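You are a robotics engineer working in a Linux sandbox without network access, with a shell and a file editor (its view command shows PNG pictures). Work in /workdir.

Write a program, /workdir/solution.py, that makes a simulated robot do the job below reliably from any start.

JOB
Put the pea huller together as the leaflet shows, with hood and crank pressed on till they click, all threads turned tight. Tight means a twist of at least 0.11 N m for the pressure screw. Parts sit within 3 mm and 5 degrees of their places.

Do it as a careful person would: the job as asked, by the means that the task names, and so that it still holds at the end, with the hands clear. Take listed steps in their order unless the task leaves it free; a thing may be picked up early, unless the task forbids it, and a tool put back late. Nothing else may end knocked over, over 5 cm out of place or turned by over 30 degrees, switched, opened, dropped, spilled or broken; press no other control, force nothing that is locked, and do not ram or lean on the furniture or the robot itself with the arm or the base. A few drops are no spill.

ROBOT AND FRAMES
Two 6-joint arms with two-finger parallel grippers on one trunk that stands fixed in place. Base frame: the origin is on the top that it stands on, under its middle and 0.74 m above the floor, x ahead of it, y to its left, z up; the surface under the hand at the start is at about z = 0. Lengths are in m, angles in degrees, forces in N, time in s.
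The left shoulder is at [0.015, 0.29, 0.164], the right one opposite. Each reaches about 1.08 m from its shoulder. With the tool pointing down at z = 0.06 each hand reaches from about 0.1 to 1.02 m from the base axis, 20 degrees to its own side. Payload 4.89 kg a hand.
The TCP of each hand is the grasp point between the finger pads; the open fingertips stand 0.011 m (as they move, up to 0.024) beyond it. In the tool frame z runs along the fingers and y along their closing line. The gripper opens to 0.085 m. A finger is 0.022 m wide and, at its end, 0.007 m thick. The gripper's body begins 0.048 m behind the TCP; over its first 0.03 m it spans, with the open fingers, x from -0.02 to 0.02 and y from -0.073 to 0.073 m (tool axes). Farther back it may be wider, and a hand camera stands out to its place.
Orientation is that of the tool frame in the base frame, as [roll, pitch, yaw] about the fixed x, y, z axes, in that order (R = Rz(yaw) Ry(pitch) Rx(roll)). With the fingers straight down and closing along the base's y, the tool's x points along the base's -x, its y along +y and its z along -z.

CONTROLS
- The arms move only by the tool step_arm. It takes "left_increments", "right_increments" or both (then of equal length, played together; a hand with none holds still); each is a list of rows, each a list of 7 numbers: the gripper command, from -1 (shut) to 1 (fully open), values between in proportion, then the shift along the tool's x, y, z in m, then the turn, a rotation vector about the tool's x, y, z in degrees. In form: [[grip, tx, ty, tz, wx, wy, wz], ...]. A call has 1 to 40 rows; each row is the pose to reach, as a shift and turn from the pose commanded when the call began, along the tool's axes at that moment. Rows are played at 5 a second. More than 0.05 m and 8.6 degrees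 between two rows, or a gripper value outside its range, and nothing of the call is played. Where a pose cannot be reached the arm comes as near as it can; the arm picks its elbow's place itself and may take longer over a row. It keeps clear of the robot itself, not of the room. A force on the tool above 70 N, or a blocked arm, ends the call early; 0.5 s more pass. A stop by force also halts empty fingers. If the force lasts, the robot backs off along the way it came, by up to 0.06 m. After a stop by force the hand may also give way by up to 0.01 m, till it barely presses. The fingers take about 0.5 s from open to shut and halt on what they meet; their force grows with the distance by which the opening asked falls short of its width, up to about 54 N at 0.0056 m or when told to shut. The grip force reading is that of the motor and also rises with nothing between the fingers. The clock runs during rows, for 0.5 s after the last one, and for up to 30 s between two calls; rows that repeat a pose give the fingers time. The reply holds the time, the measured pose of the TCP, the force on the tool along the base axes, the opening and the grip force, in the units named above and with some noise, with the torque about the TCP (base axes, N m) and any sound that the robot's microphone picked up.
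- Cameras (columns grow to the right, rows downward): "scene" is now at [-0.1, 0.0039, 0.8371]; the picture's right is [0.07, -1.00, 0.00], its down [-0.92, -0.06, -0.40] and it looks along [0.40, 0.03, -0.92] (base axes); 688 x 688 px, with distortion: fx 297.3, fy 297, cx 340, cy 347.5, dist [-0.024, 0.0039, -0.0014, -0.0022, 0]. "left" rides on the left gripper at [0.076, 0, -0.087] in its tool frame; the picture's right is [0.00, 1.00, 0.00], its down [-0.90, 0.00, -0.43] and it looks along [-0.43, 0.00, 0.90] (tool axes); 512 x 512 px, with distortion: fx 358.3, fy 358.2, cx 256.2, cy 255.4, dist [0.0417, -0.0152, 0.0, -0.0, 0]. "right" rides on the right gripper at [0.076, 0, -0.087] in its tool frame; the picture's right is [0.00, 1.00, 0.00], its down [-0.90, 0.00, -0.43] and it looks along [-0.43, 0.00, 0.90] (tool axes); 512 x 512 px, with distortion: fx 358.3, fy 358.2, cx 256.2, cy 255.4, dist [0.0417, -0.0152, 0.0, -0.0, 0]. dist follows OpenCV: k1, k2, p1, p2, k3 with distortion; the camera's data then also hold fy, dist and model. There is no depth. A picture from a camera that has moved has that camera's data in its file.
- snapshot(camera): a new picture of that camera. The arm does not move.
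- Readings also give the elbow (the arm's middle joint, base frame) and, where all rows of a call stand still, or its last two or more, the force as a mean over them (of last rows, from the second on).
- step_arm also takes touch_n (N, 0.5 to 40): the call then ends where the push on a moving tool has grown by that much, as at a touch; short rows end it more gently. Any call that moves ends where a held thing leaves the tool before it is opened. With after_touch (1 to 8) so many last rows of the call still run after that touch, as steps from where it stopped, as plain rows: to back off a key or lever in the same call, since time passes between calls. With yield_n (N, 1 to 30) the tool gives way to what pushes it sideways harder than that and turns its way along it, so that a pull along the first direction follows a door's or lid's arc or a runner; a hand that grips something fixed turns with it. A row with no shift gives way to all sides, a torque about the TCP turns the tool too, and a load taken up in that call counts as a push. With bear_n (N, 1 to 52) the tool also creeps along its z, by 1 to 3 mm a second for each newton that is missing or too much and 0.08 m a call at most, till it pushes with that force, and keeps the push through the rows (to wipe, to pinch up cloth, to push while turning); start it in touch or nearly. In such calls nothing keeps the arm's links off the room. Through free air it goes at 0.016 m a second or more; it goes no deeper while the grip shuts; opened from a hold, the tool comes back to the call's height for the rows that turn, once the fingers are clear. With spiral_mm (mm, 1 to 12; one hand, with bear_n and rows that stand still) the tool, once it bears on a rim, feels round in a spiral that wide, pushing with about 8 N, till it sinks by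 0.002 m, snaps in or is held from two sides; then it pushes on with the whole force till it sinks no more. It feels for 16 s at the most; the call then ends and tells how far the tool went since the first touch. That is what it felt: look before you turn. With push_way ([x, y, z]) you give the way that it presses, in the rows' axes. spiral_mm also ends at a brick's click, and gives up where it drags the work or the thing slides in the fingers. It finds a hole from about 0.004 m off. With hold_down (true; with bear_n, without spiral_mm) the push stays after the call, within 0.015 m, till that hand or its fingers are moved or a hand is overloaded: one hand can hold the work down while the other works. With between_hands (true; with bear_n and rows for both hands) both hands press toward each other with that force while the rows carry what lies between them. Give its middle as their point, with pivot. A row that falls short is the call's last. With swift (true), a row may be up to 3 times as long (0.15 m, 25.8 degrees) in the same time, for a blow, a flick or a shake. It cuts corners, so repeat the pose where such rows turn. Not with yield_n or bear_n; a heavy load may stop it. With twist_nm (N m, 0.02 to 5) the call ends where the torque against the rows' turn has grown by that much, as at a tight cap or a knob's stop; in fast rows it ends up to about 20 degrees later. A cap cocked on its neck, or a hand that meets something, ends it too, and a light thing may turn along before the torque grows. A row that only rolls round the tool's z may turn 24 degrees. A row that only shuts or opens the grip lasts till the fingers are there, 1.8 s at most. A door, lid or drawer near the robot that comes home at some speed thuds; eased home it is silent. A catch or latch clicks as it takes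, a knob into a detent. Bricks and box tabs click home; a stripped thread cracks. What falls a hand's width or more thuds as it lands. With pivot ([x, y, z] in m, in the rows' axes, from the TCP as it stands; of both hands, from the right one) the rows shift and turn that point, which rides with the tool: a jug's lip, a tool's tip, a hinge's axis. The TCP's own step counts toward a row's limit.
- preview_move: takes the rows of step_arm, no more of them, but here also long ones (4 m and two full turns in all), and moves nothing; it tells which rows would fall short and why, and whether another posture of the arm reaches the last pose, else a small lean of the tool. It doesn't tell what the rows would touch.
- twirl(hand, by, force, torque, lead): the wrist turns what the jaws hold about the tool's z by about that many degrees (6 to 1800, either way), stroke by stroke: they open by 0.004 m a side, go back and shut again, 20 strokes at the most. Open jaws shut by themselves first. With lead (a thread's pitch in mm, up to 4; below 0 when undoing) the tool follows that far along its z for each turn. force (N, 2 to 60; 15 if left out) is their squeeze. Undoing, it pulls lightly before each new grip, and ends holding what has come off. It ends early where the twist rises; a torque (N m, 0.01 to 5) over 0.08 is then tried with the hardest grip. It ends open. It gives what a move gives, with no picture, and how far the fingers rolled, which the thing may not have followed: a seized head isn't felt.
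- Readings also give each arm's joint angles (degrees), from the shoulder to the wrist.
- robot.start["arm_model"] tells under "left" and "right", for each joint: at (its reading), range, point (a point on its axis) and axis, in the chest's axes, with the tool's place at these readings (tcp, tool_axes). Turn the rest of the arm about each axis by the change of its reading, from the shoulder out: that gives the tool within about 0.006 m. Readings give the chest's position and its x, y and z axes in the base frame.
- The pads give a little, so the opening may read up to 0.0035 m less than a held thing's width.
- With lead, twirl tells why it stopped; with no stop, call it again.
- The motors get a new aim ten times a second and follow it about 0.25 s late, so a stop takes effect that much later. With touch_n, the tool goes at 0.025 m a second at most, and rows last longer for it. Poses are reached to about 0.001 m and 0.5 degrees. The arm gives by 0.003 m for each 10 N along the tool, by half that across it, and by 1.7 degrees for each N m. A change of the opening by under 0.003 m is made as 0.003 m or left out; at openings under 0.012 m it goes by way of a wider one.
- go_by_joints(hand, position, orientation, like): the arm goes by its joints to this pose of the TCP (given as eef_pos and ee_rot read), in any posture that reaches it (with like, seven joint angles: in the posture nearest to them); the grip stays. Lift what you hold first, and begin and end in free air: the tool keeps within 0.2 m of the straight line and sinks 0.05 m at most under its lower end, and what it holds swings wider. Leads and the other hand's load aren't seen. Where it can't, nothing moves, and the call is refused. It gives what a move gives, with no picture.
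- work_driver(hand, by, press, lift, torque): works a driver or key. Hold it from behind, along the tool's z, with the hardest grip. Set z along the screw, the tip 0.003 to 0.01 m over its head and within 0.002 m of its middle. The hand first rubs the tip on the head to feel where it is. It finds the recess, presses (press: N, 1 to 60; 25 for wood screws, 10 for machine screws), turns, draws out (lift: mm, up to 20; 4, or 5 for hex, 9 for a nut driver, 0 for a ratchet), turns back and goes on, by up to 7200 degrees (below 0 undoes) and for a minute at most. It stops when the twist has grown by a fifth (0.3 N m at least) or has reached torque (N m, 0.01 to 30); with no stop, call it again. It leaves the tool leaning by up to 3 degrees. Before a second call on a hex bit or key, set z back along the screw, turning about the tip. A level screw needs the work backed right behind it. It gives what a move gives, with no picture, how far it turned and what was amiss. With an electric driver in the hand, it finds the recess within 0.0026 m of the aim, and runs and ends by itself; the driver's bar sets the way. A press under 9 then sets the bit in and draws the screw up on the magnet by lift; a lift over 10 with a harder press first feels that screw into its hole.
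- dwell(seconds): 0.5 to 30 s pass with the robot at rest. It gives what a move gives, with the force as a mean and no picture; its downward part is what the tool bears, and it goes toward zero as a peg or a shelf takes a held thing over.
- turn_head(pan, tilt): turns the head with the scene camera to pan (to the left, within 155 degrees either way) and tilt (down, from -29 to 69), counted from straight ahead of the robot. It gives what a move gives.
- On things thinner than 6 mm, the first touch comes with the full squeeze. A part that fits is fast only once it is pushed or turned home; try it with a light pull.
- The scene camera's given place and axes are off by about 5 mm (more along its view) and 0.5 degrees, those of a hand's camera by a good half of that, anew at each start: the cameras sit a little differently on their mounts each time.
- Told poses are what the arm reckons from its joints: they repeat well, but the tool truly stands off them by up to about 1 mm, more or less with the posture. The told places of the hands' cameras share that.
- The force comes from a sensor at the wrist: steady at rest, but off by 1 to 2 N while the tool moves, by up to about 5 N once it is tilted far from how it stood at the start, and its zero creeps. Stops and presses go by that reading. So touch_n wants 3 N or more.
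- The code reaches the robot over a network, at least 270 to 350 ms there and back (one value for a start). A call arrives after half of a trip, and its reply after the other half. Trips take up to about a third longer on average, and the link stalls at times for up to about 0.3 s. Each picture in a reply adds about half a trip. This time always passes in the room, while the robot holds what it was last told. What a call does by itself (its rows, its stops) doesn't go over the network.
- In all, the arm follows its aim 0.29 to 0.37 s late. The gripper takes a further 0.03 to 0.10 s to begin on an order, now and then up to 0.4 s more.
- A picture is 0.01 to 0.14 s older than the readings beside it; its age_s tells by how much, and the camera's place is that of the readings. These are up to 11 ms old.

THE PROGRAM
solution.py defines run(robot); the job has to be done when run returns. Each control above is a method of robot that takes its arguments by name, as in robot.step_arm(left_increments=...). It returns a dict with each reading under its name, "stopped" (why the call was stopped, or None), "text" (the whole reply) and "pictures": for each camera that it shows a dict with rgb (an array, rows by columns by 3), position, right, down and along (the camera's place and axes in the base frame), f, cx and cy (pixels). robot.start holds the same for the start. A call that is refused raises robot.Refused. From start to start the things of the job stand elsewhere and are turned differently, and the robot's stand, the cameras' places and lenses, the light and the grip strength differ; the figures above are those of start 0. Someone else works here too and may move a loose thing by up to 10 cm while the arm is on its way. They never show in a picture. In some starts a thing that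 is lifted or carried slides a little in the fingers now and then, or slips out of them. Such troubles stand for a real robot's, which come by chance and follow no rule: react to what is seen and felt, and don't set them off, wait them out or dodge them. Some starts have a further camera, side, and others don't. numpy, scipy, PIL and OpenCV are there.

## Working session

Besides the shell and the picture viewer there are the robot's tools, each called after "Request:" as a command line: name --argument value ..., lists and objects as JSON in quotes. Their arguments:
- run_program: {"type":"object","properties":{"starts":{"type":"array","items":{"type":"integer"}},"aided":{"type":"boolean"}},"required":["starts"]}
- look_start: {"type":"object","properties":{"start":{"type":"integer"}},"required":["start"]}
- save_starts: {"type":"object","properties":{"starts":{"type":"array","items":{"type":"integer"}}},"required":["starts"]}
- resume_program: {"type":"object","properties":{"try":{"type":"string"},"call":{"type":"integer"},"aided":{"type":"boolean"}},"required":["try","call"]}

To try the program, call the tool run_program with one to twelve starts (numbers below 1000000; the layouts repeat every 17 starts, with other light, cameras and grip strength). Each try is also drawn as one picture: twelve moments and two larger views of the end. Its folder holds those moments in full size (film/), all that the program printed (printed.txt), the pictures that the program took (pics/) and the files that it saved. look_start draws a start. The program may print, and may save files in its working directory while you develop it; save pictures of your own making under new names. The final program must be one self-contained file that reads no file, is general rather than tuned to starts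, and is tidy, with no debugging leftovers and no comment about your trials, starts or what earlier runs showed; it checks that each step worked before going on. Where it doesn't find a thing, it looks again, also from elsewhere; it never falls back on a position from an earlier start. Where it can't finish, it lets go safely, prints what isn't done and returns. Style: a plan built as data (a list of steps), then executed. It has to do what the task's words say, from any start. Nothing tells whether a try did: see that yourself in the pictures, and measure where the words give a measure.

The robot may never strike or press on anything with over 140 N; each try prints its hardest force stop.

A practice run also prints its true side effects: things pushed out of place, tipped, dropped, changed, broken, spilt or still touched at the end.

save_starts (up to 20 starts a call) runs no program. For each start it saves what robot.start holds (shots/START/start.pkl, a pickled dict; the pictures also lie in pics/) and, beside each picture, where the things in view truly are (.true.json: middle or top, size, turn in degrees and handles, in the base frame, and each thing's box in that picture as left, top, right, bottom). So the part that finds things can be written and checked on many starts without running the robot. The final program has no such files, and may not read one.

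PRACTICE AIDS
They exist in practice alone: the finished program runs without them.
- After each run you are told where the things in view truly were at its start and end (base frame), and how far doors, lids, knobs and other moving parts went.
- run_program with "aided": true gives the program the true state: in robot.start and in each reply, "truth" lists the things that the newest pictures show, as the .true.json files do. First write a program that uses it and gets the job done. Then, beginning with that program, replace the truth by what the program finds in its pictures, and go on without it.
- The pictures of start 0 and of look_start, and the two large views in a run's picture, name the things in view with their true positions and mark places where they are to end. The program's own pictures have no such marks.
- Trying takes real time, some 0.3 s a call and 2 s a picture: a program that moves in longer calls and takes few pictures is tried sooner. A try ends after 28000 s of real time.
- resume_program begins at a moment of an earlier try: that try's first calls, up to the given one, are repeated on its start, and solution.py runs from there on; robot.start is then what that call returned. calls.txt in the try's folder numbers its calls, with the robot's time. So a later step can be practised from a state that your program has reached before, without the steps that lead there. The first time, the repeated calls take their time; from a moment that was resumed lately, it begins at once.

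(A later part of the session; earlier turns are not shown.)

```bash
cd /workdir; ls; wc -l src/*.py dev/*.py; ls runs | tail -20; cat build.sh
```

```text
build.sh
dev
pics
runs
shots
solution.py
src
start0
tmp
   211 src/s1_geometry.py
   103 src/s2_shapes.py
   120 src/s3_vision.py
   181 src/s4_finding.py
   171 src/s5_arm.py
    83 src/s6_parts.py
   149 src/s7_scene.py
   343 src/s8_job.py
    38 dev/acc.py
    60 dev/aided.py
    40 dev/col.py
    10 dev/col2.py
    12 dev/data.py
    53 dev/dimfit.py
    41 dev/dims.py
    14 dev/e1.py
    29 dev/e2.py
    40 dev/e3.py
    53 dev/e4.py
    29 dev/e5.py
    24 dev/e6.py
    19 dev/e7.py
    19 dev/e8.py
    27 dev/e9.py
    18 dev/f_frame.py
    13 dev/f_frame2.py
    17 dev/f_pads.py
    41 dev/f_parts.py
    29 dev/find.py
   157 dev/geo.py
    87 dev/hook.py
    24 dev/kit.py
    46 dev/lib0.py
    72 dev/lib1.py
    19 dev/mont.py
    12 dev/show.py
     5 dev/sub.py
    14 dev/t1.py
    10 dev/t10.py
     5 dev/t11.py
    23 dev/t12.py
    16 dev/t2.py
     8 dev/t3.py
     6 dev/t4.py
     9 dev/t5.py
     8 dev/t6.py
     9 dev/t7.py
    13 dev/t8.py
     9 dev/t9.py
     7 dev/tb.py
    15 dev/tri.py
    16 dev/ver.py
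    15 dev/x1.py
  2592 total
017_start4
017_start5
017_start6
018_start2
019_start2
020_start2
021_start1
021_start10
021_start11
021_start3
021_start4
021_start7
021_start8
021_start9
022_start12
022_start13
022_start14
022_start15
022_start16
022_start9
#!/bin/bash
cd /workdir
cat src/s[0-9]_*.py > tmp/clean.py
cat tmp/clean.py "$@" > solution.py
python3 -c "import solution" && echo built
```

```bash
cd /workdir; cat src/s1_geometry.py src/s2_shapes.py
```

```text
"""Assembles the pea huller with two arms and their hand cameras.

Lengths are in mm and angles in degrees; only Arm and View speak the robot's metres.
"""
import re
from collections import namedtuple
from functools import cached_property, lru_cache
from itertools import product

import cv2
import numpy as np
from scipy.spatial import ConvexHull
from scipy.spatial.transform import Rotation


# ---------------------------------------------------------------- poses

def pose(x=0.0, y=0.0, z=0.0, yaw=0.0, pitch=0.0, roll=0.0):
    T = np.eye(4)
    T[:3, :3] = Rotation.from_euler("xyz", [roll, pitch, yaw], degrees=True).as_matrix()
    T[:3, 3] = x, y, z
    return T


def twist(step):
    """The pose for a shift and a rotation vector."""
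    T = np.eye(4)
    T[:3, :3] = Rotation.from_rotvec(step[3:], degrees=True).as_matrix()
    T[:3, 3] = step[:3]
    return T


def step_between(A, B):
    """The shift and rotation vector from A to B, in the axes of A."""
    D = inv(A) @ B
    return np.r_[D[:3, 3], Rotation.from_matrix(D[:3, :3]).as_rotvec(degrees=True)]


def apart(A, B):
    step = step_between(A, B)
    return norm(step[:3]), norm(step[3:])


def apply(T, points):
    return np.asarray(points) @ T[:3, :3].T + T[:3, 3]


def unit(v):
    return v / np.maximum(norm(v, axis=-1, keepdims=True), 1e-12)


def wrap(angle):
    return (angle + 180) % 360 - 180


def bearing(v):
    return np.degrees(np.arctan2(v[..., 1], v[..., 0]))


def tilt(T):
    """How far a tool is from pointing straight down."""
    return np.degrees(np.arccos(np.clip(-T[..., 2, 2], -1, 1)))


def at_height(T, z):
    return pose(z=z - T[2, 3]) @ T


def tool(x, y, z, look=0.0, lean=0.0):
    """A tool pointing down, its camera facing the bearing `look`; `lean` tips the fingers that way."""
    return pose(x, y, z, look, -lean) @ DOWN


def least(gaps):
    """The smallest of some gaps; it takes no more of them once one is closed."""
    smallest = np.inf
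    for gap in gaps:
        smallest = min(smallest, gap)
        if smallest <= 0:
            break
    return smallest


inv, norm = np.linalg.inv, np.linalg.norm
DOWN = np.diag([-1.0, 1.0, -1.0, 1.0])


# ---------------------------------------------------------------- bodies

class Solid:
    """A convex body of one material between two polygons with equally many corners."""

    def __init__(self, lower, upper, material):
        a, b = np.array(lower, float), np.array(upper, float)
        a2, b2 = np.roll(a, -1, 0), np.roll(b, -1, 0)
        self.material, self.corners = material, np.vstack([a, b])
        normals = unit(np.vstack([np.cross(b2 - a, b - a2), np.cross(a, a2).sum(0), np.cross(b, b2).sum(0)]))
        anchors = np.vstack([a, a[0], b[0]])
        normals *= np.sign(np.sum(normals * (anchors - self.corners.mean(0)), 1))[:, None]
        self.normals, self.offsets = normals, np.sum(normals * anchors, 1)
        side, each = normals[:-2], np.ones((len(a), 1))
        self.edges = (np.vstack([a, b, a]), np.vstack([a2, b2, b]), np.vstack([side, side, side]),
                      np.vstack([each * normals[-2], each * normals[-1], np.roll(side, 1, 0)]))

    def distance(self, points):
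        return (points @ self.normals.T - self.offsets).max(1)

    def entry(self, eye, rays):
        """After how many of their lengths the rays from `eye` meet the body; infinite where they miss it."""
        rate = rays @ self.normals.T
        t = (self.offsets - self.normals @ eye) / np.where(np.abs(rate) < 1e-9, 1e-9, rate)
        near = np.where(rate < 0, t, 0).max(1)
        return np.where(near < np.where(rate >= 0, t, np.inf).min(1), near, np.inf)


def rectangle(x0, x1, y0, y1, z):
    return [(x0, y0, z), (x1, y0, z), (x1, y1, z), (x0, y1, z)]


def rounded(x, y, radius, z):
    signs = (1, 1), (-1, 1), (-1, -1), (1, -1)
    return [(sx * (x - radius) + radius * np.cos(a), sy * (y - radius) + radius * np.sin(a), z)
            for quarter, (sx, sy) in enumerate(signs) for a in (quarter + np.linspace(0, 1, 4)) * np.pi / 2]


def circle(centre, axis, radius, corners=24):
    a = np.arange(corners) * 2 * np.pi / corners
    return centre + np.roll(np.c_[0 * a, np.cos(a), np.sin(a)], axis, 1) * radius * 1.005


def box(x0, x1, y0, y1, z0, z1, material):
    return Solid(rectangle(x0, x1, y0, y1, z0), rectangle(x0, x1, y0, y1, z1), material)


def rod(centre, axis, radius, start, end, material, end_radius=None):
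    way = np.eye(3)[axis]
    return Solid(circle(centre + start * way, axis, radius), circle(centre + end * way, axis, end_radius or radius),
                 material)


class Shape:
    """A union of solids, with points along its edges and along flat marks such as holes."""

    def __init__(self, solids, marks=(), spacing=1.5):
        self.solids = solids
        edges = [solid.edges for solid in solids]
        for loop, normal in marks:
            normals = np.tile(np.array(normal, float), (len(loop), 1))
            edges.append((np.array(loop, float), np.roll(loop, -1, 0), normals, normals))
        start, end, left, right = (np.vstack(column) for column in zip(*edges))
        length = norm(end - start, axis=1)
        count = np.ceil(length / spacing).astype(int).clip(1)
        edge = np.repeat(np.arange(len(start)), count)
        share = (np.arange(len(edge)) - (np.cumsum(count) - count)[edge] + 0.5) / count[edge]
        points, left, right = start[edge] + (end - start)[edge] * share[:, None], left[edge], right[edge]
        flat = np.all(left == right, 1)
        sharp = flat | (np.sum(left * right, 1) < 0.8)
        ways = left - right, right - left, left + right
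        a, b, c = (self.distance(points + 0.1 * unit(way))[:, None] < 0 for way in ways)
        keep = ~(sharp & ~flat & ((a != b) & ~c)[:, 0]) & ~(a & b & c)[:, 0]
        self.outward = unit(np.where(c & a, ways[1], np.where(c & b, ways[0], ways[2])))[keep]
        self.points, self.left, self.right, self.sharp = points[keep], left[keep], right[keep], sharp[keep]
        self.along = ((end - start) / count[:, None])[edge][keep]
        self.corners = np.vstack([solid.corners for solid in solids])
        self.centre = (self.corners.min(0) + self.corners.max(0)) / 2
        self.radius = norm(self.corners - self.centre, axis=1).max()

    def distance(self, points):
        return np.min([solid.distance(points) for solid in self.solids], axis=0)

    def hides(self, eye, points):
        return np.any([solid.entry(eye, points - eye) < 1 for solid in self.solids], axis=0)

    @cached_property
    def skin(self):
        """Points spread evenly over the surface, with their normals and materials."""
        hulls = [ConvexHull(solid.corners) for solid in self.solids]
        a, b, c = np.vstack([hull.points[hull.simplices] for hull in hulls]).transpose(1, 0, 2)
        normals = np.vstack([hull.equations[:, :3] for hull in hulls])
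        materials = np.repeat([solid.material for solid in self.solids], [len(hull.simplices) for hull in hulls])
        area, k = np.cumsum(norm(np.cross(b - a, c - a), axis=1)), np.arange(400) + 0.5
        face = np.searchsorted(area, area[-1] * k / len(k))
        u, v = np.sqrt(k * 0.7549 % 1)[:, None], (k * 0.5698 % 1)[:, None]
        points = a[face] * (1 - u) + b[face] * u * (1 - v) + c[face] * u * v
        bare = self.distance(points + 0.3 * normals[face]) > 0
        return points[bare], normals[face][bare], materials[face][bare]

    def heights(self, T):
        z = apply(T, self.corners)[:, 2]
        return z.min(), z.max()

    def mismatch(self, A, B):
        """How far the shape at A sticks out of the shape at B."""
        return self.distance(apply(inv(B) @ A, self.points)).max()

    def outline(self, eye):
        """Indices of the edge points that show from `eye`."""
        a, b = (np.sum((eye - self.points) * normals, 1) > 0 for normals in (self.left, self.right))
        index = np.flatnonzero((a != b) | (self.sharp & a))
        return index[~self.hides(eye, self.points[index] + 0.2 * self.outward[index])]


def clearance(shape, T, bodies, enough=30.0):
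    """The gap between a shape at T and the nearest of the (shape, pose) pairs."""
    gap = enough
    for other, U in bodies:
        M = inv(U) @ T
        if norm(apply(M, shape.centre) - other.centre) < shape.radius + other.radius + gap:
            gap = min(gap, other.distance(apply(M, shape.points[::2])).min(),
                      shape.distance(apply(inv(M), other.points[::3])).min())
    return gap


# ---------------------------------------------------------------- the things

BOTH = 1, -1
UP = 0, 0, 1


def frame_shape():
    """Its origin lies on the table midway between the slots; x points away from the pan."""
    solids = [box(-127.4, 45, -74.8, 74.8, 0, 7.5, "teal"), box(-16, -12, -51, 51, 7.5, 54, "teal"),
              box(-123.2, -119.4, -51.5, 51.5, 7.5, 13.3, "teal")]
    marks = []
    for s in BOTH:
        solids += [box(-23.8, 23.8, s * 51, s * 63, 7.5, 74.2, "teal"), rod((-34, s * 57, 0), 2, 10.5, 66, 85.8, "teal"),
                   box(-119.4, -30.2, s * 47.6, s * 51.5, 7.5, 13.3, "teal")]
        for t in BOTH:
            solids += [box(t * 6.5, t * 23.8, s * 51, s * 63, 74.2, 132, "teal"),
                       Solid(rectangle(t * 6.5, t * 23.8, s * 51, s * 63, 132),
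                             rectangle(t * 8, t * 22.3, s * 52.5, s * 61.5, 135.8), "teal")]
        marks += [(circle((-34, s * 57, 85.8), 2, 4, 16), UP)]
        marks += [(circle((x, s * 64.2, 8), 2, 5, 16), UP) for x in (-114.8, 35.8)]
    return Shape(solids, marks)


def pan_shape():
    (a, b), (c, d) = ([rounded(x - inset, y - inset, 7.7 - inset, z) for inset in (0, 1.4)]
                      for x, y, z in ((48.2, 44.4, 0), (50.1, 46.1, 35.5)))
    walls = [Solid([a[k], a[k - 1], b[k - 1], b[k]], [c[k], c[k - 1], d[k - 1], d[k]], "steel") for k in range(len(a))]
    return Shape(walls + [Solid(a, np.add(a, (0, 0, 2)), "steel"), box(-87.4, -49, -8.6, 8.6, 23.8, 32.7, "black")])


def chute_shape():
    solids = [box(-56, 14.8, -44, 44, 20, 21.8, "steel"), box(-56, 8, -6, 6, 21.8, 37.7, "steel"),
              box(-56, -54, -45.8, 45.8, 0, 20, "steel")]
    for s in BOTH:
        solids += [box(-56, 7.7, s * 43.6, s * 45.8, 20, 38, "steel"), box(-7, 7, s * 44, s * 64, 18, 21.8, "steel"),
                   rod((0, s * 57, 0), 2, 3.8, 0, 18, "steel")]
    return Shape(solids)


def roller_shape(material, stub_end):
    return Shape([rod((0, 0, 0), 1, 5.8, stub_end, 65.1, "steel"), rod((0, 0, 0), 1, 9, -48.8, 48.8, "steel"),
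                  rod((0, 0, 0), 1, 15, -44.6, 44.6, material)])


SHAPES = {
    "frame": frame_shape(),
    "pan": pan_shape(),
    "white roller": roller_shape("white", -89.4),
    "black roller": roller_shape("black", -65.1),
    "block": Shape([box(-6.1, 6.1, -6.8, 6.8, 0, 29.5, "brass")]
                   + [box(-11, 11, s * 6.8, s * 10.4, 3.2, 29.5, "brass") for s in BOTH], spacing=1),
    "chute": chute_shape(),
    "hood": Shape([box(-28, 28, -70, 70, 20.6, 26.1, "cream")]
                  + [box(s * 13, s * 28, -70, 70, 0, 20.6, "cream") for s in BOTH],
                  [(circle((0, s * 57, 26.1), 2, 4.3, 16), UP) for s in BOTH]),
    "screw": Shape([rod((0, 0, 0), 2, 3.7, 0, 17, "steel"), rod((0, 0, 0), 2, 12.7, 17, 28, "red", 12.2)], spacing=1),
    "crank": Shape([rod((0, 0, 0), 1, 10, -23.8, 0, "teal"), box(0, 62, -23.8, -16.2, -6.1, 6.1, "teal"),
                    rod((55, 0, 0), 1, 10, -69.4, -25.8, "wood")], [(circle((0, 0, 0), 1, 5.5, 16), (0, 1, 0))]),
    "roller rest": Shape([box(-58, 58, -85, 85, 0, 8, "wood")]
                         + [box(x - 2, x + 2, -33, 33, 8, 13, "wood") for x in (-47, -18, 18, 47)]),
    "screw holder": Shape([box(-50, 50, -20, 20, 0, 17, "wood")], [(circle((s * 27.5, 0, 17), 2, 4.5, 16), UP) for s in BOTH]),
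    "leaflet": Shape([Solid(rectangle(0, 193, -210, 210, 0), rectangle(172, 176, -210, 210, 265), "white")], spacing=5),
}

SHOULDERS = {"left": np.array([60.0, 420.0]), "right": np.array([60.0, -420.0])}
ROBOT = Shape([rod((*xy, 0), 2, 75, 0, 230, "other") for xy in SHOULDERS.values()]
              + [rod((0, 0, 0), 2, 58, 0, 25, "other"), box(-40, 73, -29, 29, 0, 110, "other"),
                 rod((-35, 0, 0), 2, 45, 0, 500, "other")], spacing=8)


# ---------------------------------------------------------------- the hand

CAMERA = pose(76.4, 0, -86.6, yaw=90, roll=-25.5)
PALM = Shape([box(28, 101, -20, 20, -121, -79, "black"), box(-55, -30, -16, 16, -121, -83, "black"),
              rod((0, 0, 0), 2, 39, -190, -97, "black"), rod((0, 0, 0), 2, 50, -290, -190, "black")], spacing=4)


def fingertip(opening):
    """How far the fingertips stand beyond the TCP."""
    return np.sqrt(57.15 ** 2 - (opening / 2 - 6) ** 2) - 32.9


@lru_cache(maxsize=None)
def fingers_shape(opening):
    """The two fingers and their links in the tool frame."""
    def plate(half, *corners):
        return [Solid(*([(x, s * y, z) for y, z in corners] for x in (-half, half)), "black") for s in BOTH]

    def link(half, a, b, radius):
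        way = unit(b - a) * radius
        across = way[::-1] * (1, -1)
        return plate(half, a - way + across, b + way + across, b + way - across, a - way - across)

    y, z = opening / 2, fingertip(opening)
    knuckle = np.array([y + 6.7, z - 44.5])
    swing = np.arcsin((y - 6) / 57.15) + np.radians(57.2)
    elbow = np.array([30.6, -83.9]) + 31.7 * np.array([np.sin(swing), np.cos(swing)])
    return Shape(plate(11, (y, z), (y + 7.2, z), (y + 7.2, z - 37.5), (y, z - 37.5))
                 + plate(8, (y + 7, z - 5), (y + 13, z - 18), (y + 16, z - 38), (y + 31, z - 52), (y + 1, z - 50))
                 + link(18, np.array([12.7, -77.4]), knuckle, 6) + link(14, elbow, knuckle + (17.9, -6.5), 6)
                 + link(14, np.array([30.6, -83.9]), elbow, 8) + [box(-19, 19, -22, 22, -100, -64, "black")], spacing=3)
```

```bash
cd /workdir; cat src/s3_vision.py src/s4_finding.py
```

```text
# ---------------------------------------------------------------- pictures

OPPONENTS = np.float32([[0.33, 0.34, 0.33], [1, -1, 0], [0, 0.8, -0.8]])


class View:
    """A picture of a hand camera, with the place of that camera and a mask of the fingers."""

    def __init__(self, picture, arm):
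        self.arm, self.hand, self.rgb = arm, arm.T.copy(), picture["rgb"]
        self.hand[:3, :3] = Rotation.from_matrix(
            np.c_[picture["right"], picture["down"], picture["along"]] @ CAMERA[:3, :3].T).as_matrix()
        self.focal = np.array([picture["f"], picture.get("fy", picture["f"])])
        self.middle = np.array([picture["cx"], picture["cy"]])
        self.distortion = np.array(picture.get("dist", np.zeros(5)), float)
        self.fingers = fingers_shape(round(arm.opening))

    @property
    def T(self):
        return self.hand @ self.arm.mount

    @property
    def tone(self):
        """Brightness, red against green and green against blue."""
        return cv2.transform(cv2.GaussianBlur(self.rgb.astype(np.float32) + 12, (0, 0), 0.7), OPPONENTS)

    def project(self, points):
        C = apply(inv(self.T), points)
        x, y = np.moveaxis((C[..., :2] / np.maximum(C[..., 2:], 1)).clip(-2, 2), -1, 0)
        k1, k2, p1, p2, k3 = self.distortion
        r = np.minimum(x * x + y * y, 3)
        gain = 1 + r * (k1 + r * (k2 + r * k3))
        return np.stack([x * gain + 2 * p1 * x * y + p2 * (r + 2 * x * x),
                         y * gain + 2 * p2 * x * y + p1 * (r + 2 * y * y)], -1) * self.focal + self.middle

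    def shows(self, points, others=()):
        """Which points are in the picture and hidden neither by the fingers nor by the (shape, pose) pairs."""
        uv = self.project(points)
        seen = np.all((uv > 4) & (uv < np.array(self.rgb.shape[1::-1]) - (5, 26)), 1) & (apply(inv(self.T), points)[:, 2] > 20)
        for shape, T in [(self.fingers, self.hand), *others]:
            seen[seen] = ~shape.hides(apply(inv(T), self.T[:3, 3]), apply(inv(T), points[seen]))
        return seen


Edges = namedtuple("Edges", "points gradient offset contrast length")


def find_edges(shape, T, view, tone, reach, others):
    """For each edge point that shows: how far off, in pixels, the nearest edge of the picture lies."""
    index = shape.outline(apply(inv(T), view.T[:3, 3]))
    index = index[view.shows(apply(T, shape.points[index] + 0.7 * shape.outward[index]), others)]
    if len(index) == 0:
        return Edges(np.zeros((0, 3)), np.zeros((0, 3)), *np.zeros((3, 0)))
    points = apply(T, shape.points[index])
    uv = view.project(points)
    along = view.project(apply(T, shape.points[index] + shape.along[index])) - uv
    length, along = norm(along, axis=1), unit(along)
    across = along[:, ::-1] * (1, -1)
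    steps = np.arange(-reach - 1.5, reach + 1.75, 0.5)
    grid = uv[:, None] + steps[:, None] * across[:, None]
    profile = sum(cv2.remap(tone, np.float32(grid + k * along[:, None]), None, cv2.INTER_LINEAR,
                            borderMode=cv2.BORDER_REPLICATE) for k in (-1.5, 0, 1.5)) / 3
    slope = norm(profile[:, 2:] - profile[:, :-2], axis=2) / profile[..., :1].mean(1)
    before, middle, after, steps = slope[:, :-2], slope[:, 1:-1], slope[:, 2:], steps[2:-2]
    peaks = middle * ((middle >= before) & (middle > after))
    best = np.arange(len(uv)), np.argmax(np.sqrt(peaks) * np.exp(-0.5 * (steps / reach) ** 2), 1)
    fraction = (before - after)[best] / np.minimum((before - 2 * middle + after)[best], -1e-6)
    gradient = np.stack([np.sum((view.project(points + 0.01 * way) - uv) * across, 1) / 0.01 for way in np.eye(3)], 1)
    return Edges(points, gradient, steps[best[1]] + 0.25 * fraction.clip(-1, 1), peaks[best], np.minimum(length, 3) / 3)


def levers(axes, edges):
    """How the edge points move across their edges for each component of a twist in `axes`."""
    gradient = edges.gradient @ axes[:3, :3]
    return np.c_[gradient, np.radians(np.cross(apply(inv(axes), edges.points), gradient))]


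def solve(J, edges, reach, slack, so_far):
    """A robust least-squares step; `slack` is how far each unknown is expected to stray in all."""
    offset = np.concatenate([e.offset for e in edges])
    trust = np.concatenate([np.minimum(e.contrast / 0.08, 1) ** 2 * e.length for e in edges])
    stiffness, step = np.maximum(slack, 1e-4) ** -2.0, np.zeros(len(slack))
    for _ in range(8):
        weight = trust / (1 + ((offset - J @ step) / (0.3 * reach)) ** 2)
        step = np.linalg.solve(J.T @ (J * weight[:, None]) + np.diag(stiffness), J.T @ (weight * offset) - stiffness * so_far)
    return step


def agreement(edges):
    """The share of the outline that lies on an edge of the picture."""
    hits = sum(np.sum(e.length * (np.abs(e.offset) < 1.2) * np.minimum(e.contrast / 0.04, 1)) for e in edges)
    return hits / max(sum(np.sum(e.length) for e in edges), 10)


ON_TABLE, FREE = (20, 20, 0, 0, 0, 20), (20,) * 6


def fit(shape, T, views, slack=ON_TABLE, axes=None, others=(), reaches=(6, 4, 3, 2, 2)):
    """Moves a shape, by a twist in `axes`, onto the edges in the views. Returns its pose and the agreement."""
    axes = pose(*apply(T, shape.centre)) if axes is None else axes
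    local, total, tones = inv(axes) @ T, np.zeros(6), [view.tone for view in views]
    for reach in reaches:
        edges = [find_edges(shape, axes @ local, view, tone, reach, others) for view, tone in zip(views, tones)]
        step = solve(np.vstack([levers(axes, e) for e in edges]), edges, reach, np.array(slack, float), total)
        axes, total = axes @ twist(step), total + step
    return axes @ local, agreement(edges)


def calibrate(arm, T, views):
    """Finds the frame's pose and the camera's place on the hand together."""
    slack, total = np.array([20, 20, 0, 0, 0, 20, 3, 3, 4, 0.5, 0.5, 0.5]), np.zeros(12)
    tones = [view.tone for view in views]
    for reach in 8, 6, 4, 3, 2, 2, 1.5:
        edges = [find_edges(SHAPES["frame"], T, view, tone, reach, ()) for view, tone in zip(views, tones)]
        J = np.vstack([np.c_[levers(T, e), -levers(view.T, e)] for view, e in zip(views, edges)])
        step = solve(J, edges, reach, slack, total)
        T, arm.mount, total = T @ twist(step[:6]), arm.mount @ twist(step[6:]), total + step
    return T, agreement(edges)


# ---------------------------------------------------------------- finding things by their colours

# Mean and spread of each material against the table: brightness, redness and yellowness, as logarithms.
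COLOURS = {
    "table": [((0.0, 0.0, 0.0), (0.2, 0.04, 0.025))],
    "teal": [((-0.15, -0.84, 0.42), (0.3, 0.1, 0.07))],
    "steel": [((0.3, -0.34, 0.07), (0.3, 0.04, 0.025))],
    "black": [((-0.64, -0.31, 0.02), (0.25, 0.045, 0.025))],
    "white": [((0.6, -0.32, 0.06), (0.28, 0.04, 0.025))],
    "cream": [((0.55, -0.28, 0.11), (0.28, 0.04, 0.025))],
    "wood": [((0.22, -0.16, 0.14), (0.25, 0.04, 0.025))],
    "brass": [((-0.08, -0.11, 0.5), (0.35, 0.07, 0.09)), ((-0.96, 0.28, 0.34), (0.3, 0.1, 0.13))],
    "red": [((-0.16, 0.56, -0.57), (0.3, 0.15, 0.1))],
}
MATERIALS = list(COLOURS)
HUES = np.float32([[0.33, 0.34, 0.33], [1, -1, 0], [-0.75, 1.55, -0.8]])


class Rays:
    """A view at half size as rays from the camera, with the hue of each and the spot where it meets the table."""

    def __init__(self, view):
        self.view, self.eye = view, view.T[:3, 3]
        rgb = cv2.pyrDown(view.rgb.astype(np.float32))
        self.size, self.glaring = rgb.shape[:2], rgb.min(2).ravel() > 235
        self.hue = np.log(rgb + 8).reshape(-1, 3) @ HUES.T
        pixels = 2.0 * np.mgrid[:self.size[1], :self.size[0]].T.reshape(-1, 1, 2)
        lens = np.c_[np.diag(np.r_[view.focal, 1])[:, :2], np.r_[view.middle, 1]]
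        flat = cv2.undistortPoints(pixels, lens, view.distortion)[:, 0]
        self.rays = unit(np.c_[flat, np.ones(len(flat))]) @ view.T[:3, :3].T
        self.depth = self.eye[2] / np.maximum(-self.rays[:, 2], 0.1)
        self.ground = (self.eye + self.rays * self.depth[:, None])[:, :2]

    def render(self, bodies):
        """The distance and the material that each ray meets first; -1 stands for one that is not known."""
        depth, material = self.depth.copy(), np.zeros(len(self.rays), int)
        for shape, T in [*bodies, (ROBOT, np.eye(4)), (self.view.fingers, self.view.hand)]:
            eye, rays = apply(inv(T), self.eye), self.rays @ T[:3, :3]
            plain = shape not in (SHAPES["leaflet"], ROBOT, self.view.fingers)
            for solid in shape.solids:
                middle = unit(solid.corners.mean(0) - eye)
                widest = (unit(solid.corners - eye) @ middle).min()
                near = np.flatnonzero(rays @ middle >= (widest if widest > 0 else -1))
                entry = solid.entry(eye, rays[near])
                first = entry < depth[near]
                depth[near[first]] = entry[first]
                material[near[first]] = MATERIALS.index(solid.material) if plain else -1
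        return depth, material

    def matches(self):
        """For each material and ray: near 1 where no other material suits the hue better."""
        hue = self.hue - self.view.arm.table_hue
        odds = np.float32([np.max([(1 + np.sum(((hue - mean) / spread) ** 2, 1) / 4) ** -3.5 / np.prod(spread)
                                   for mean, spread in blends], 0) for blends in COLOURS.values()])
        match = np.sqrt(odds / np.maximum(odds.max(0), 1))
        match[:, self.glaring] = [[name in ("steel", "white", "cream")] for name in MATERIALS]
        return match


def measure_table(arm, views):
    """Sets the table's hue for an arm's camera; returns spots of the table that the views show."""
    views = [Rays(view) for view in views]
    arm.table_hue = np.median(np.vstack([v.hue[np.abs(v.ground).max(1) < 450] for v in views]), 0)
    bare = [cv2.erode(np.uint8(v.matches()[0].reshape(v.size) > 0.9), np.ones((5, 5))).ravel() > 0 for v in views]
    return np.vstack([v.ground[mask] for v, mask in zip(views, bare)])


class Evidence(Rays):
    """What a view shows of each material beyond the things that are known."""

    def __init__(self, view, bodies, table):
        super().__init__(view)
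        self.depth, material = self.render(bodies)
        off_table = (material == 0) & np.any((self.ground < table[0]) | (self.ground > table[1]), 1)
        unknown = np.uint8((material < 0) | off_table).reshape(self.size)
        unknown[0] = unknown[-12:] = unknown[:, [0, -1]] = 1
        self.known = cv2.dilate(unknown, np.ones((5, 5))).ravel() == 0
        match = self.matches()
        self.gain = (match - np.take_along_axis(match, material.clip(0)[None], 0)) * self.known

    def weigh(self, shape, poses):
        """For each pose: the share of the surface that shows, and that share weighed by its evidence."""
        points, normals, names = shape.skin
        eyes = np.einsum("nij,ni->nj", poses[:, :3, :3], self.eye - poses[:, :3, 3])
        sight = np.float32(eyes[:, None] - points)
        distance = np.sqrt(np.einsum("npi,npi->np", sight, sight))
        facing = np.einsum("npi,pi->np", sight, np.float32(normals)).clip(0) / distance
        uv = self.view.project(points @ poses[:, :3, :3].transpose(0, 2, 1) + poses[:, None, :3, 3])
        uv = (uv / 2 + 0.5).astype(int).clip(0, np.array(self.size[::-1]) - 1)
        ray = uv[..., 1] * self.size[1] + uv[..., 0]
        weight = facing * self.known[ray] * (distance < self.depth[ray] + 6)
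        gain = self.gain[[MATERIALS.index(name) for name in names], ray]
        return np.array([weight.mean(1), (weight * gain).mean(1)])

    def guesses(self, shape, stances, count, rng):
        """Poses that put a point of the shape on a ray which shows its material."""
        points, _, names = shape.skin
        material = max(sorted(set(names)), key=list(names).count)
        gain = cv2.erode(self.gain[MATERIALS.index(material)].reshape(self.size), np.ones((2, 2))).ravel()
        chance = gain.clip(0) ** 2 * np.minimum(self.depth, 600) ** 2 + 1e-9
        ray = rng.choice(len(chance), count, p=chance / chance.sum())
        poses = rng.choice(stances or [np.eye(4)], count)
        turns = rng.normal(size=(count, 4)) * ((0, 0, 1, 1) if stances else 1)
        poses[:, :3, :3] = Rotation.from_quat(turns).as_matrix() @ poses[:, :3, :3]
        lever = np.einsum("nij,nj->ni", poses[:, :3, :3], rng.choice(points[names == material], count))
        if stances:
            depth = (self.eye[2] - lever[:, 2] - poses[:, 2, 3]) / np.maximum(-self.rays[ray, 2], 0.1)
        else:
            depth = self.depth[ray] - 150 * rng.uniform(size=count) ** 2
        poses[:, :3, 3] = self.eye + self.rays[ray] * depth[:, None] - lever
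        return poses


class Sighting(namedtuple("Sighting", "T aloft agreement colour share doubt")):
    """A pose, with how well the edges and the colours bear it out and how much of the shape they account for."""

    @property
    def convincing(self):
        return self.agreement > 0.55 and self.colour > 0.25


class Search:
    """Looks for one shape in some views, among the things that are known."""

    def __init__(self, shape, views, bodies, table):
        self.shape, self.bodies, self.rng = shape, bodies, np.random.default_rng(0)
        self.evidence = [Evidence(view, bodies, table) for view in views]

    def weigh(self, poses):
        return sum(e.weigh(self.shape, poses) for e in self.evidence)

    def refine(self, T, aloft=False, doubt=None):
        """Fits a pose to the edges in the three views that show most of it. Unlikely poses carry a doubt."""
        best = sorted(self.evidence, key=lambda e: -e.weigh(self.shape, T[None])[0, 0] / norm(e.eye - T[:3, 3]))
        T, agreed = fit(self.shape, T, [e.view for e in best[:3]], FREE if aloft else ON_TABLE, others=self.bodies)
        shown, gain = self.weigh(T[None])[:, 0]
        if doubt is None:
            sunk = min(clearance(self.shape, T, self.bodies, 0), self.shape.heights(T)[0]) < -4
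            doubt = 0.1 * aloft + 0.5 * sunk
        return Sighting(T, aloft, agreed, gain / max(shown, 0.05), gain, doubt)

    def distinct(self, poses, count):
        """The best poses that are not much alike."""
        shape, chosen = self.shape, []
        gap, turns, moments = 0.3 * shape.radius, poses[:, :3, :3], np.cov(shape.corners.T)
        spreads = (turns @ moments @ turns.transpose(0, 2, 1)).reshape(-1, 9)
        marks = np.c_[poses[:, :3] @ np.r_[shape.centre, 1], 2 * spreads / shape.radius, 2 * gap * turns[:, 2]]
        for k in np.argsort(-self.weigh(poses)[1]):
            if len(chosen) < count and np.all(norm(marks[chosen] - marks[k], axis=1) > gap):
                chosen.append(k)
        return poses[chosen]

    def sightings(self, stances=(), around=None, within=60):
        """Likely poses: in one of the stances on the table or, with none given, anywhere."""
        shape, centre = self.shape, np.r_[self.shape.centre, 1]
        poses = np.vstack([e.guesses(shape, stances, 2400 // len(self.evidence), self.rng) for e in self.evidence])
        if around is not None:
            gaps = norm(poses[:, :2] @ centre - around[:2], axis=1)
            poses = poses[gaps <= max(within, gaps.min())]
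        stride = np.sign(ON_TABLE if stances else FREE) * np.repeat([0.3 * shape.radius, 0.3], 3)
        for count, scale in (40, 1), (30, 0.7), (20, 0.5), (12, 0.3), (10, 0.2), (8, 0.1):
            poses = np.repeat(self.distinct(poses, count), 20, 0)
            steps = self.rng.normal(size=(len(poses), 6)) * stride * scale
            steps[::20] = 0
            centres = poses[:, :3] @ centre + steps[:, :3]
            poses[:, :3, :3] = Rotation.from_rotvec(steps[:, 3:]).as_matrix() @ poses[:, :3, :3]
            poses[:, :3, 3] = centres - poses[:, :3, :3] @ centre[:3]
        found = [self.refine(T, not stances) for T in self.distinct(poses, 6)]
        bulk = max(shape.solids, key=lambda solid: ConvexHull(solid.corners).area).corners.mean(0)
        shifts = [pose(7 * np.cos(a), 7 * np.sin(a)) for a in np.radians(range(0, 360, 60))]
        for changes in shifts, [pose(yaw=yaw) for yaw in (90, 180, 270)]:
            best = self.best(found)
            pivot = pose(*apply(best.T, bulk))
            found += [self.refine(pivot @ change @ inv(pivot) @ best.T, best.aloft) for change in changes]
        return found

    def best(self, sightings):
        most = max(1e-6, *(s.share for s in sightings))
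        return max(sightings, key=lambda s: s.agreement + s.share / most - s.doubt)
```

```bash
cd /workdir; cat src/s5_arm.py src/s6_parts.py
```

```text
# ---------------------------------------------------------------- the arms

class Trouble(Exception):
    """A move or a check that did not go as planned."""


def line(A, B, pace=40.0):
    step = step_between(A, B)
    count = int(max(norm(step[:3]) / pace, norm(step[3:]) / 7.5)) + 1
    return [A @ twist(step * k / count) for k in range(1, count + 1)]


class Arm:
    WRIST, OFFSET, WIDEST = 242, 134, 85

    def __init__(self, robot, side, sounds):
        self.robot, self.side, self.sounds = robot, side, sounds
        self.sign, self.shoulder = 1 if side == "left" else -1, SHOULDERS[side]
        self.parking = tool(-270, self.sign * 780, 380, self.sign * 140)
        self.mount, self.table_hue, self.frame = CAMERA, None, None
        self.read(robot.start)
        self.aim, self.asked_opening, self.load = self.T, self.opening, 0

    def call(self, control, **arguments):
        try:
            reply = getattr(self.robot, control)(**arguments)
        except self.robot.Refused as refusal:
            raise Trouble(f"{control} was refused: {refusal}") from refusal
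        self.sounds += re.findall(r"snap|click|pop", " ".join(re.findall(r"heard:.*", reply["text"])))
        return reply

    def read(self, reply):
        side = self.side
        self.T = pose(*np.array(reply[side + "_eef_pos"]) * 1000, *reply[side + "_ee_rot"][::-1])
        self.opening = reply[side + "_gripper_width"] * 1000
        self.text, self.stopped = reply["text"], reply.get("stopped")

    # -------- moves

    def rows(self, path):
        rows, last = [], np.zeros(3)
        for T in path:
            step = step_between(self.aim, T)
            last = min(step[3:], step[3:] - 360 * unit(step[3:]), key=lambda turn: norm(turn - last))
            rows.append([min(2 * self.asked_opening / self.WIDEST - 1, 1.0), *(step[:3] / 1000), *last])
        return {self.side + "_increments": np.array(rows).tolist()}

    def play(self, path, **options):
        """One call of step_arm; keeps track of the pose that is commanded and of what the fingers hold."""
        self.read(self.call("step_arm", **self.rows(path), **options))
        gap, turn = apart(path[-1], self.T)
        on_track = not (options or self.stopped) and gap < 1.5 and turn < 1
        self.aim = path[-1] @ twist(0.3 * step_between(path[-1], self.T)) if on_track else self.T
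        if self.opening < self.load - 4:
            self.load = 0
            raise Trouble("it slipped out of the fingers")

    def follow(self, path):
        """Moves through free air."""
        for first in range(0, len(path), 20):
            stretch = path[first:first + 20]
            self.play(line(self.aim, stretch[0])[:-1] + stretch)
            if self.stopped:
                raise Trouble(f"the {self.side} arm was stopped: {self.stopped}")

    def settle(self, T, within):
        for _ in range(2):
            if max(apart(self.T, T) * np.array([1, 1.5])) > within:
                self.follow(line(self.aim, T) + [T])
        if max(apart(self.T, T)) > 4:
            raise Trouble(f"the {self.side} arm fell short of a pose")

    def go(self, T, pace=40.0, within=1.5):
        self.follow(line(self.aim, T, pace) + [T])
        self.settle(T, within)

    def travel(self, T, height, within=1.5):
        self.follow(self.route(T, height))
        self.settle(T, within)

    def park(self):
        if apart(self.T, self.parking)[0] > 10:
            self.travel(self.parking, 330, within=4)

    def feel(self, T, force, pace=3.0):
        """Moves towards T till something resists twice at the same place. Returns the way left to T."""
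        last = None
        for _ in range(6):
            self.play(line(self.aim, T, pace)[:40], touch_n=force)
            if self.stopped and last is not None and apart(last, self.T)[0] < 0.8 or apart(self.T, T)[0] < 1:
                break
            last = self.T
        return apart(self.T, T)[0]

    def bear(self, way, force):
        """Pushes on the spot along a direction of the base frame."""
        self.play([self.aim] * 6, bear_n=force, push_way=(way @ self.aim[:3, :3]).tolist())

    def grip(self, opening):
        self.asked_opening, self.load = opening, 0
        self.play([self.aim] * 3)

    def grasp(self, width):
        self.grip(0)
        if abs(self.opening - width) > 3:
            raise Trouble(f"the fingers closed to {self.opening:.0f} mm instead of {width:.0f} mm")
        self.load = self.opening

    def let_go(self, opening):
        self.grip(opening)
        self.go(self.T @ pose(z=-45), pace=15, within=4)

    def twirl(self, torque, lead):
        """Turns a screw in; tells whether its twist rose to the torque."""
        self.read(self.call("twirl", hand=self.side, by=1440, force=15, torque=torque, lead=lead))
        self.aim, self.asked_opening, self.load = self.T, self.opening, 0
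        return "rose to the torque" in self.text

    def look(self):
        return View(self.call("snapshot", camera=self.side)["pictures"][self.side], self)

    # -------- what it can reach

    def posture(self, T):
        """For tool poses: the wrist's distance from the shoulder, the arm's heading and the wrist's roll."""
        wrist = T[..., :2, 3] - self.WRIST * T[..., :2, 2] - self.shoulder
        reach = norm(wrist, axis=-1)
        heading = bearing(wrist) + self.sign * np.degrees(np.arcsin(np.minimum(self.OFFSET / reach, 1)))
        look = bearing(np.stack([T[..., 1, 1] - T[..., 0, 0], -T[..., 0, 1] - T[..., 1, 0]], -1))
        return reach, heading, wrap(look - heading)

    def effort(self, T):
        """For tool poses: 0 where they are upright and easy, more near the arm's limits and infinite beyond."""
        reach, _, roll = self.posture(T)
        nearest = np.interp(T[..., 2, 3], (20, 120), (235, 190))
        strain = np.max([(300 - reach) / (300 - nearest), (reach - 750) / 110, (np.abs(roll) - 140) / 31], 0).clip(0)
        return np.where((strain > 1) | (tilt(T) > 66), np.inf, 2 * strain + tilt(T) / 15 + np.abs(roll) / 400)

    def route(self, T, height):
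        """Up, round the shoulder at a height that is free, and down to T."""
        ends = [at_height(end, max(end[2, 3], height)) for end in (self.aim, T)]
        states = []
        for end in ends:
            _, heading, roll = self.posture(end)
            spoke = end[:2, 3] - self.shoulder
            lean = step_between(tool(0, 0, 0, heading + roll), end)[3:]
            states.append(np.r_[norm(spoke), end[2, 3], bearing(spoke), heading + roll, lean])
        share = np.linspace(0, 1, 200)
        radius, z, angle, look, *lean = (states[0] + share[:, None] * (states[1] - states[0])).T
        ahead = np.maximum(np.interp(share, (0, 1), (self.aim[0, 3], T[0, 3])), 380) - self.shoulder[0]
        way = np.c_[np.cos(np.radians(angle)), np.sin(np.radians(angle))]
        places = np.c_[self.shoulder + way * np.minimum(radius, ahead / np.maximum(way[:, 0], 1e-3))[:, None], z]
        turns = np.c_[look, np.transpose(lean)]
        rows = np.max([norm(np.diff(places, axis=0), axis=1) / 40, norm(np.diff(turns, axis=0), axis=1) / 7,
                       np.abs(np.diff(angle)) / 7], axis=0)
        rows = np.r_[0, np.cumsum(rows + 1e-6)]
        marks = np.linspace(0, rows[-1], int(rows[-1]) + 2)[1:]
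        samples = np.transpose([np.interp(marks, rows, column) for column in np.c_[places, turns].T])
        across = [tool(*s[:4]) @ twist(np.r_[0, 0, 0, s[4:]]) for s in samples]
        return line(self.aim, ends[0]) + across + line(ends[1], T)

    def can_reach(self, poses, height):
        """Whether the arm can travel to the first of the poses and go on through the others."""
        path = self.route(poses[0], height)
        picks = np.unique(np.linspace(0, len(path) - 1, 24).round().astype(int))
        try:
            return "fall short" not in self.call("preview_move", **self.rows([path[k] for k in picks] + poses[1:]))["text"]
        except Trouble:
            return False


# ---------------------------------------------------------------- how the parts lie and how they are held

Grip = namedtuple("Grip", "T width cost")
Kind = namedtuple("Kind", "grips stances twins")
X, Y, Z = pose(yaw=90), pose(), pose(roll=90)


def pinch(point, axis, width, depth, cost=0.0):
    """Grips from all sides that close along an axis of a part, the fingertips `depth` beyond a point of it."""
    return [Grip(pose(*point) @ axis @ pose(pitch=angle) @ pose(yaw=yaw) @ pose(x, 0, z - fingertip(width)), width, cost + extra)
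            for angle in range(0, 360, 15) for yaw in (0, 180) for x, z, extra in ((0, depth, 0), (7, 3.5, 4), (-7, 3.5, 4))]


def lying(kind, pitch=0, roll=0, z=0):
    T = pose(pitch=pitch, roll=roll)
    return pose(z=z - SHAPES[kind].heights(T)[0]) @ T


def kind_of(kind, grips, stances, twins=(pose(),)):
    """Stances are pitch, roll and height, each with the number of regrips that it is away from upright."""
    return Kind(grips, [(lying(kind, *stance), regrips) for stance, regrips in stances.items()], np.array(twins))


HALF_TURN = pose(), pose(yaw=180)
ROLLS = [pose(pitch=angle) for angle in range(0, 360, 15)]
ROLLER_GRIPS = pinch((0, 0, 0), X, 30, 7.5) + pinch((0, 25, 0), X, 30, 7.5, 2) + pinch((0, -25, 0), X, 30, 7.5, 2)
ROLLER_STANCES = {(0, 0, 8): np.inf, (0, 0): 0}
KINDS = {kind: kind_of(kind, *traits) for kind, traits in {
    "pan": (pinch((-71, 0, 28), Y, 17.2, 12) + pinch((-71, 0, 28), Z, 8.9, 8, 1),
            {(0, 0): 0, (90, 0): 1, (0, 90): 2, (0, -90): 2, (0, 180): 2}),
    "white roller": (ROLLER_GRIPS, ROLLER_STANCES, ROLLS),
    "black roller": (ROLLER_GRIPS, ROLLER_STANCES, [roll @ turn for roll in ROLLS for turn in HALF_TURN]),
    "block": (pinch((0, 0, 22), Y, 20.8, 7) + pinch((0, 0, 14), Y, 20.8, 6, 1) + pinch((0, 0, 20), X, 22, 7, 1)
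              + pinch((0, 0, 14.7), Z, 29.5, 5, 2), {(0, 0): 0, (0, 90): 1, (90, 0): 1, (0, 180): 2}, HALF_TURN),
    "chute": (pinch((-24, 0, 30), Y, 12, 6.5) + pinch((-24, 0, 30), X, 64, 6, 2) + pinch((0, 57, 8), Y, 7.6, 6, 3)
              + pinch((0, -57, 8), Y, 7.6, 6, 3), {(0, 0): 0, (-90, 0): 1, (0, 180): 2}),
    "hood": (pinch((0, 0, 17), X, 56, 9) + pinch((0, 0, 11), X, 56, 7, 1) + pinch((0, 30, 13), X, 56, 7, 2)
             + pinch((20, 0, 13), Z, 26.1, 9, 2), {(0, 0): 0, (0, 90): 1, (90, 0): 2, (0, 180): 2}, HALF_TURN),
    "screw": (pinch((0, 0, 23), X, 25.4, 7.5) + pinch((0, 0, 7), X, 7.4, 5, 3),
              {(0, 0): 0, (62, 0): 1, (90, 0): 1, (180, 0): 2}, [pose(yaw=angle) for angle in range(0, 360, 20)]),
    "crank": (pinch((55, -50, 0), X, 20, 6) + pinch((55, -50, 0), Z, 20, 6) + pinch((30, -20, 0), Y, 7.6, 5, 3),
              {(0, 0): 0, (0, 180): 0}),
}.items()}
STOCK = ("leaflet", "hood", "pan", "black roller", "white roller", "roller rest", "chute", "crank", "screw holder",
         "block", "block", "screw", "screw")


def stances_of(kind):
    return [T for T, _ in KINDS[kind].stances] if kind in KINDS else [pose()]


def room(T, opening, bodies):
    """The gap between the hand at T and the nearest body; negative where it would touch the table."""
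    fingers = fingers_shape(round(opening))
    if fingers.heights(T)[0] < 1.2 or PALM.heights(T)[0] < 8:
        return -1
    return min(clearance(fingers, T, bodies), clearance(PALM, T, bodies) - 5)


@lru_cache(maxsize=None)
def straddles(kind, index, spread):
    """Whether the fingers, opened by `spread`, can come round a part and close on it without touching it elsewhere."""
    grip, part = KINDS[kind].grips[index], [(SHAPES[kind], np.eye(4))]
    return clearance(PALM, grip.T, part) > 3 and all(
        clearance(fingers_shape(round(grip.width + gap)), grip.T @ pose(z=z), part) > least
        for gap, z, least in ((3, 0, 0.3), (spread, 0, 1), (spread, -20, 1)))


class Thing:
    """Something on the table. One that does not lie in a stance is `aloft`, and keeps the views that showed it."""

    def __init__(self, kind, sighting, views=()):
        self.kind, self.shape, self.T, self.aloft = kind, SHAPES[kind], sighting.T, sighting.aloft
        self.views, self.step = list(views), None

    @property
    def centre(self):
        return apply(self.T, self.shape.centre)

    def fit(self, step, frame):
        self.step, self.T = step, frame @ step.settled
```

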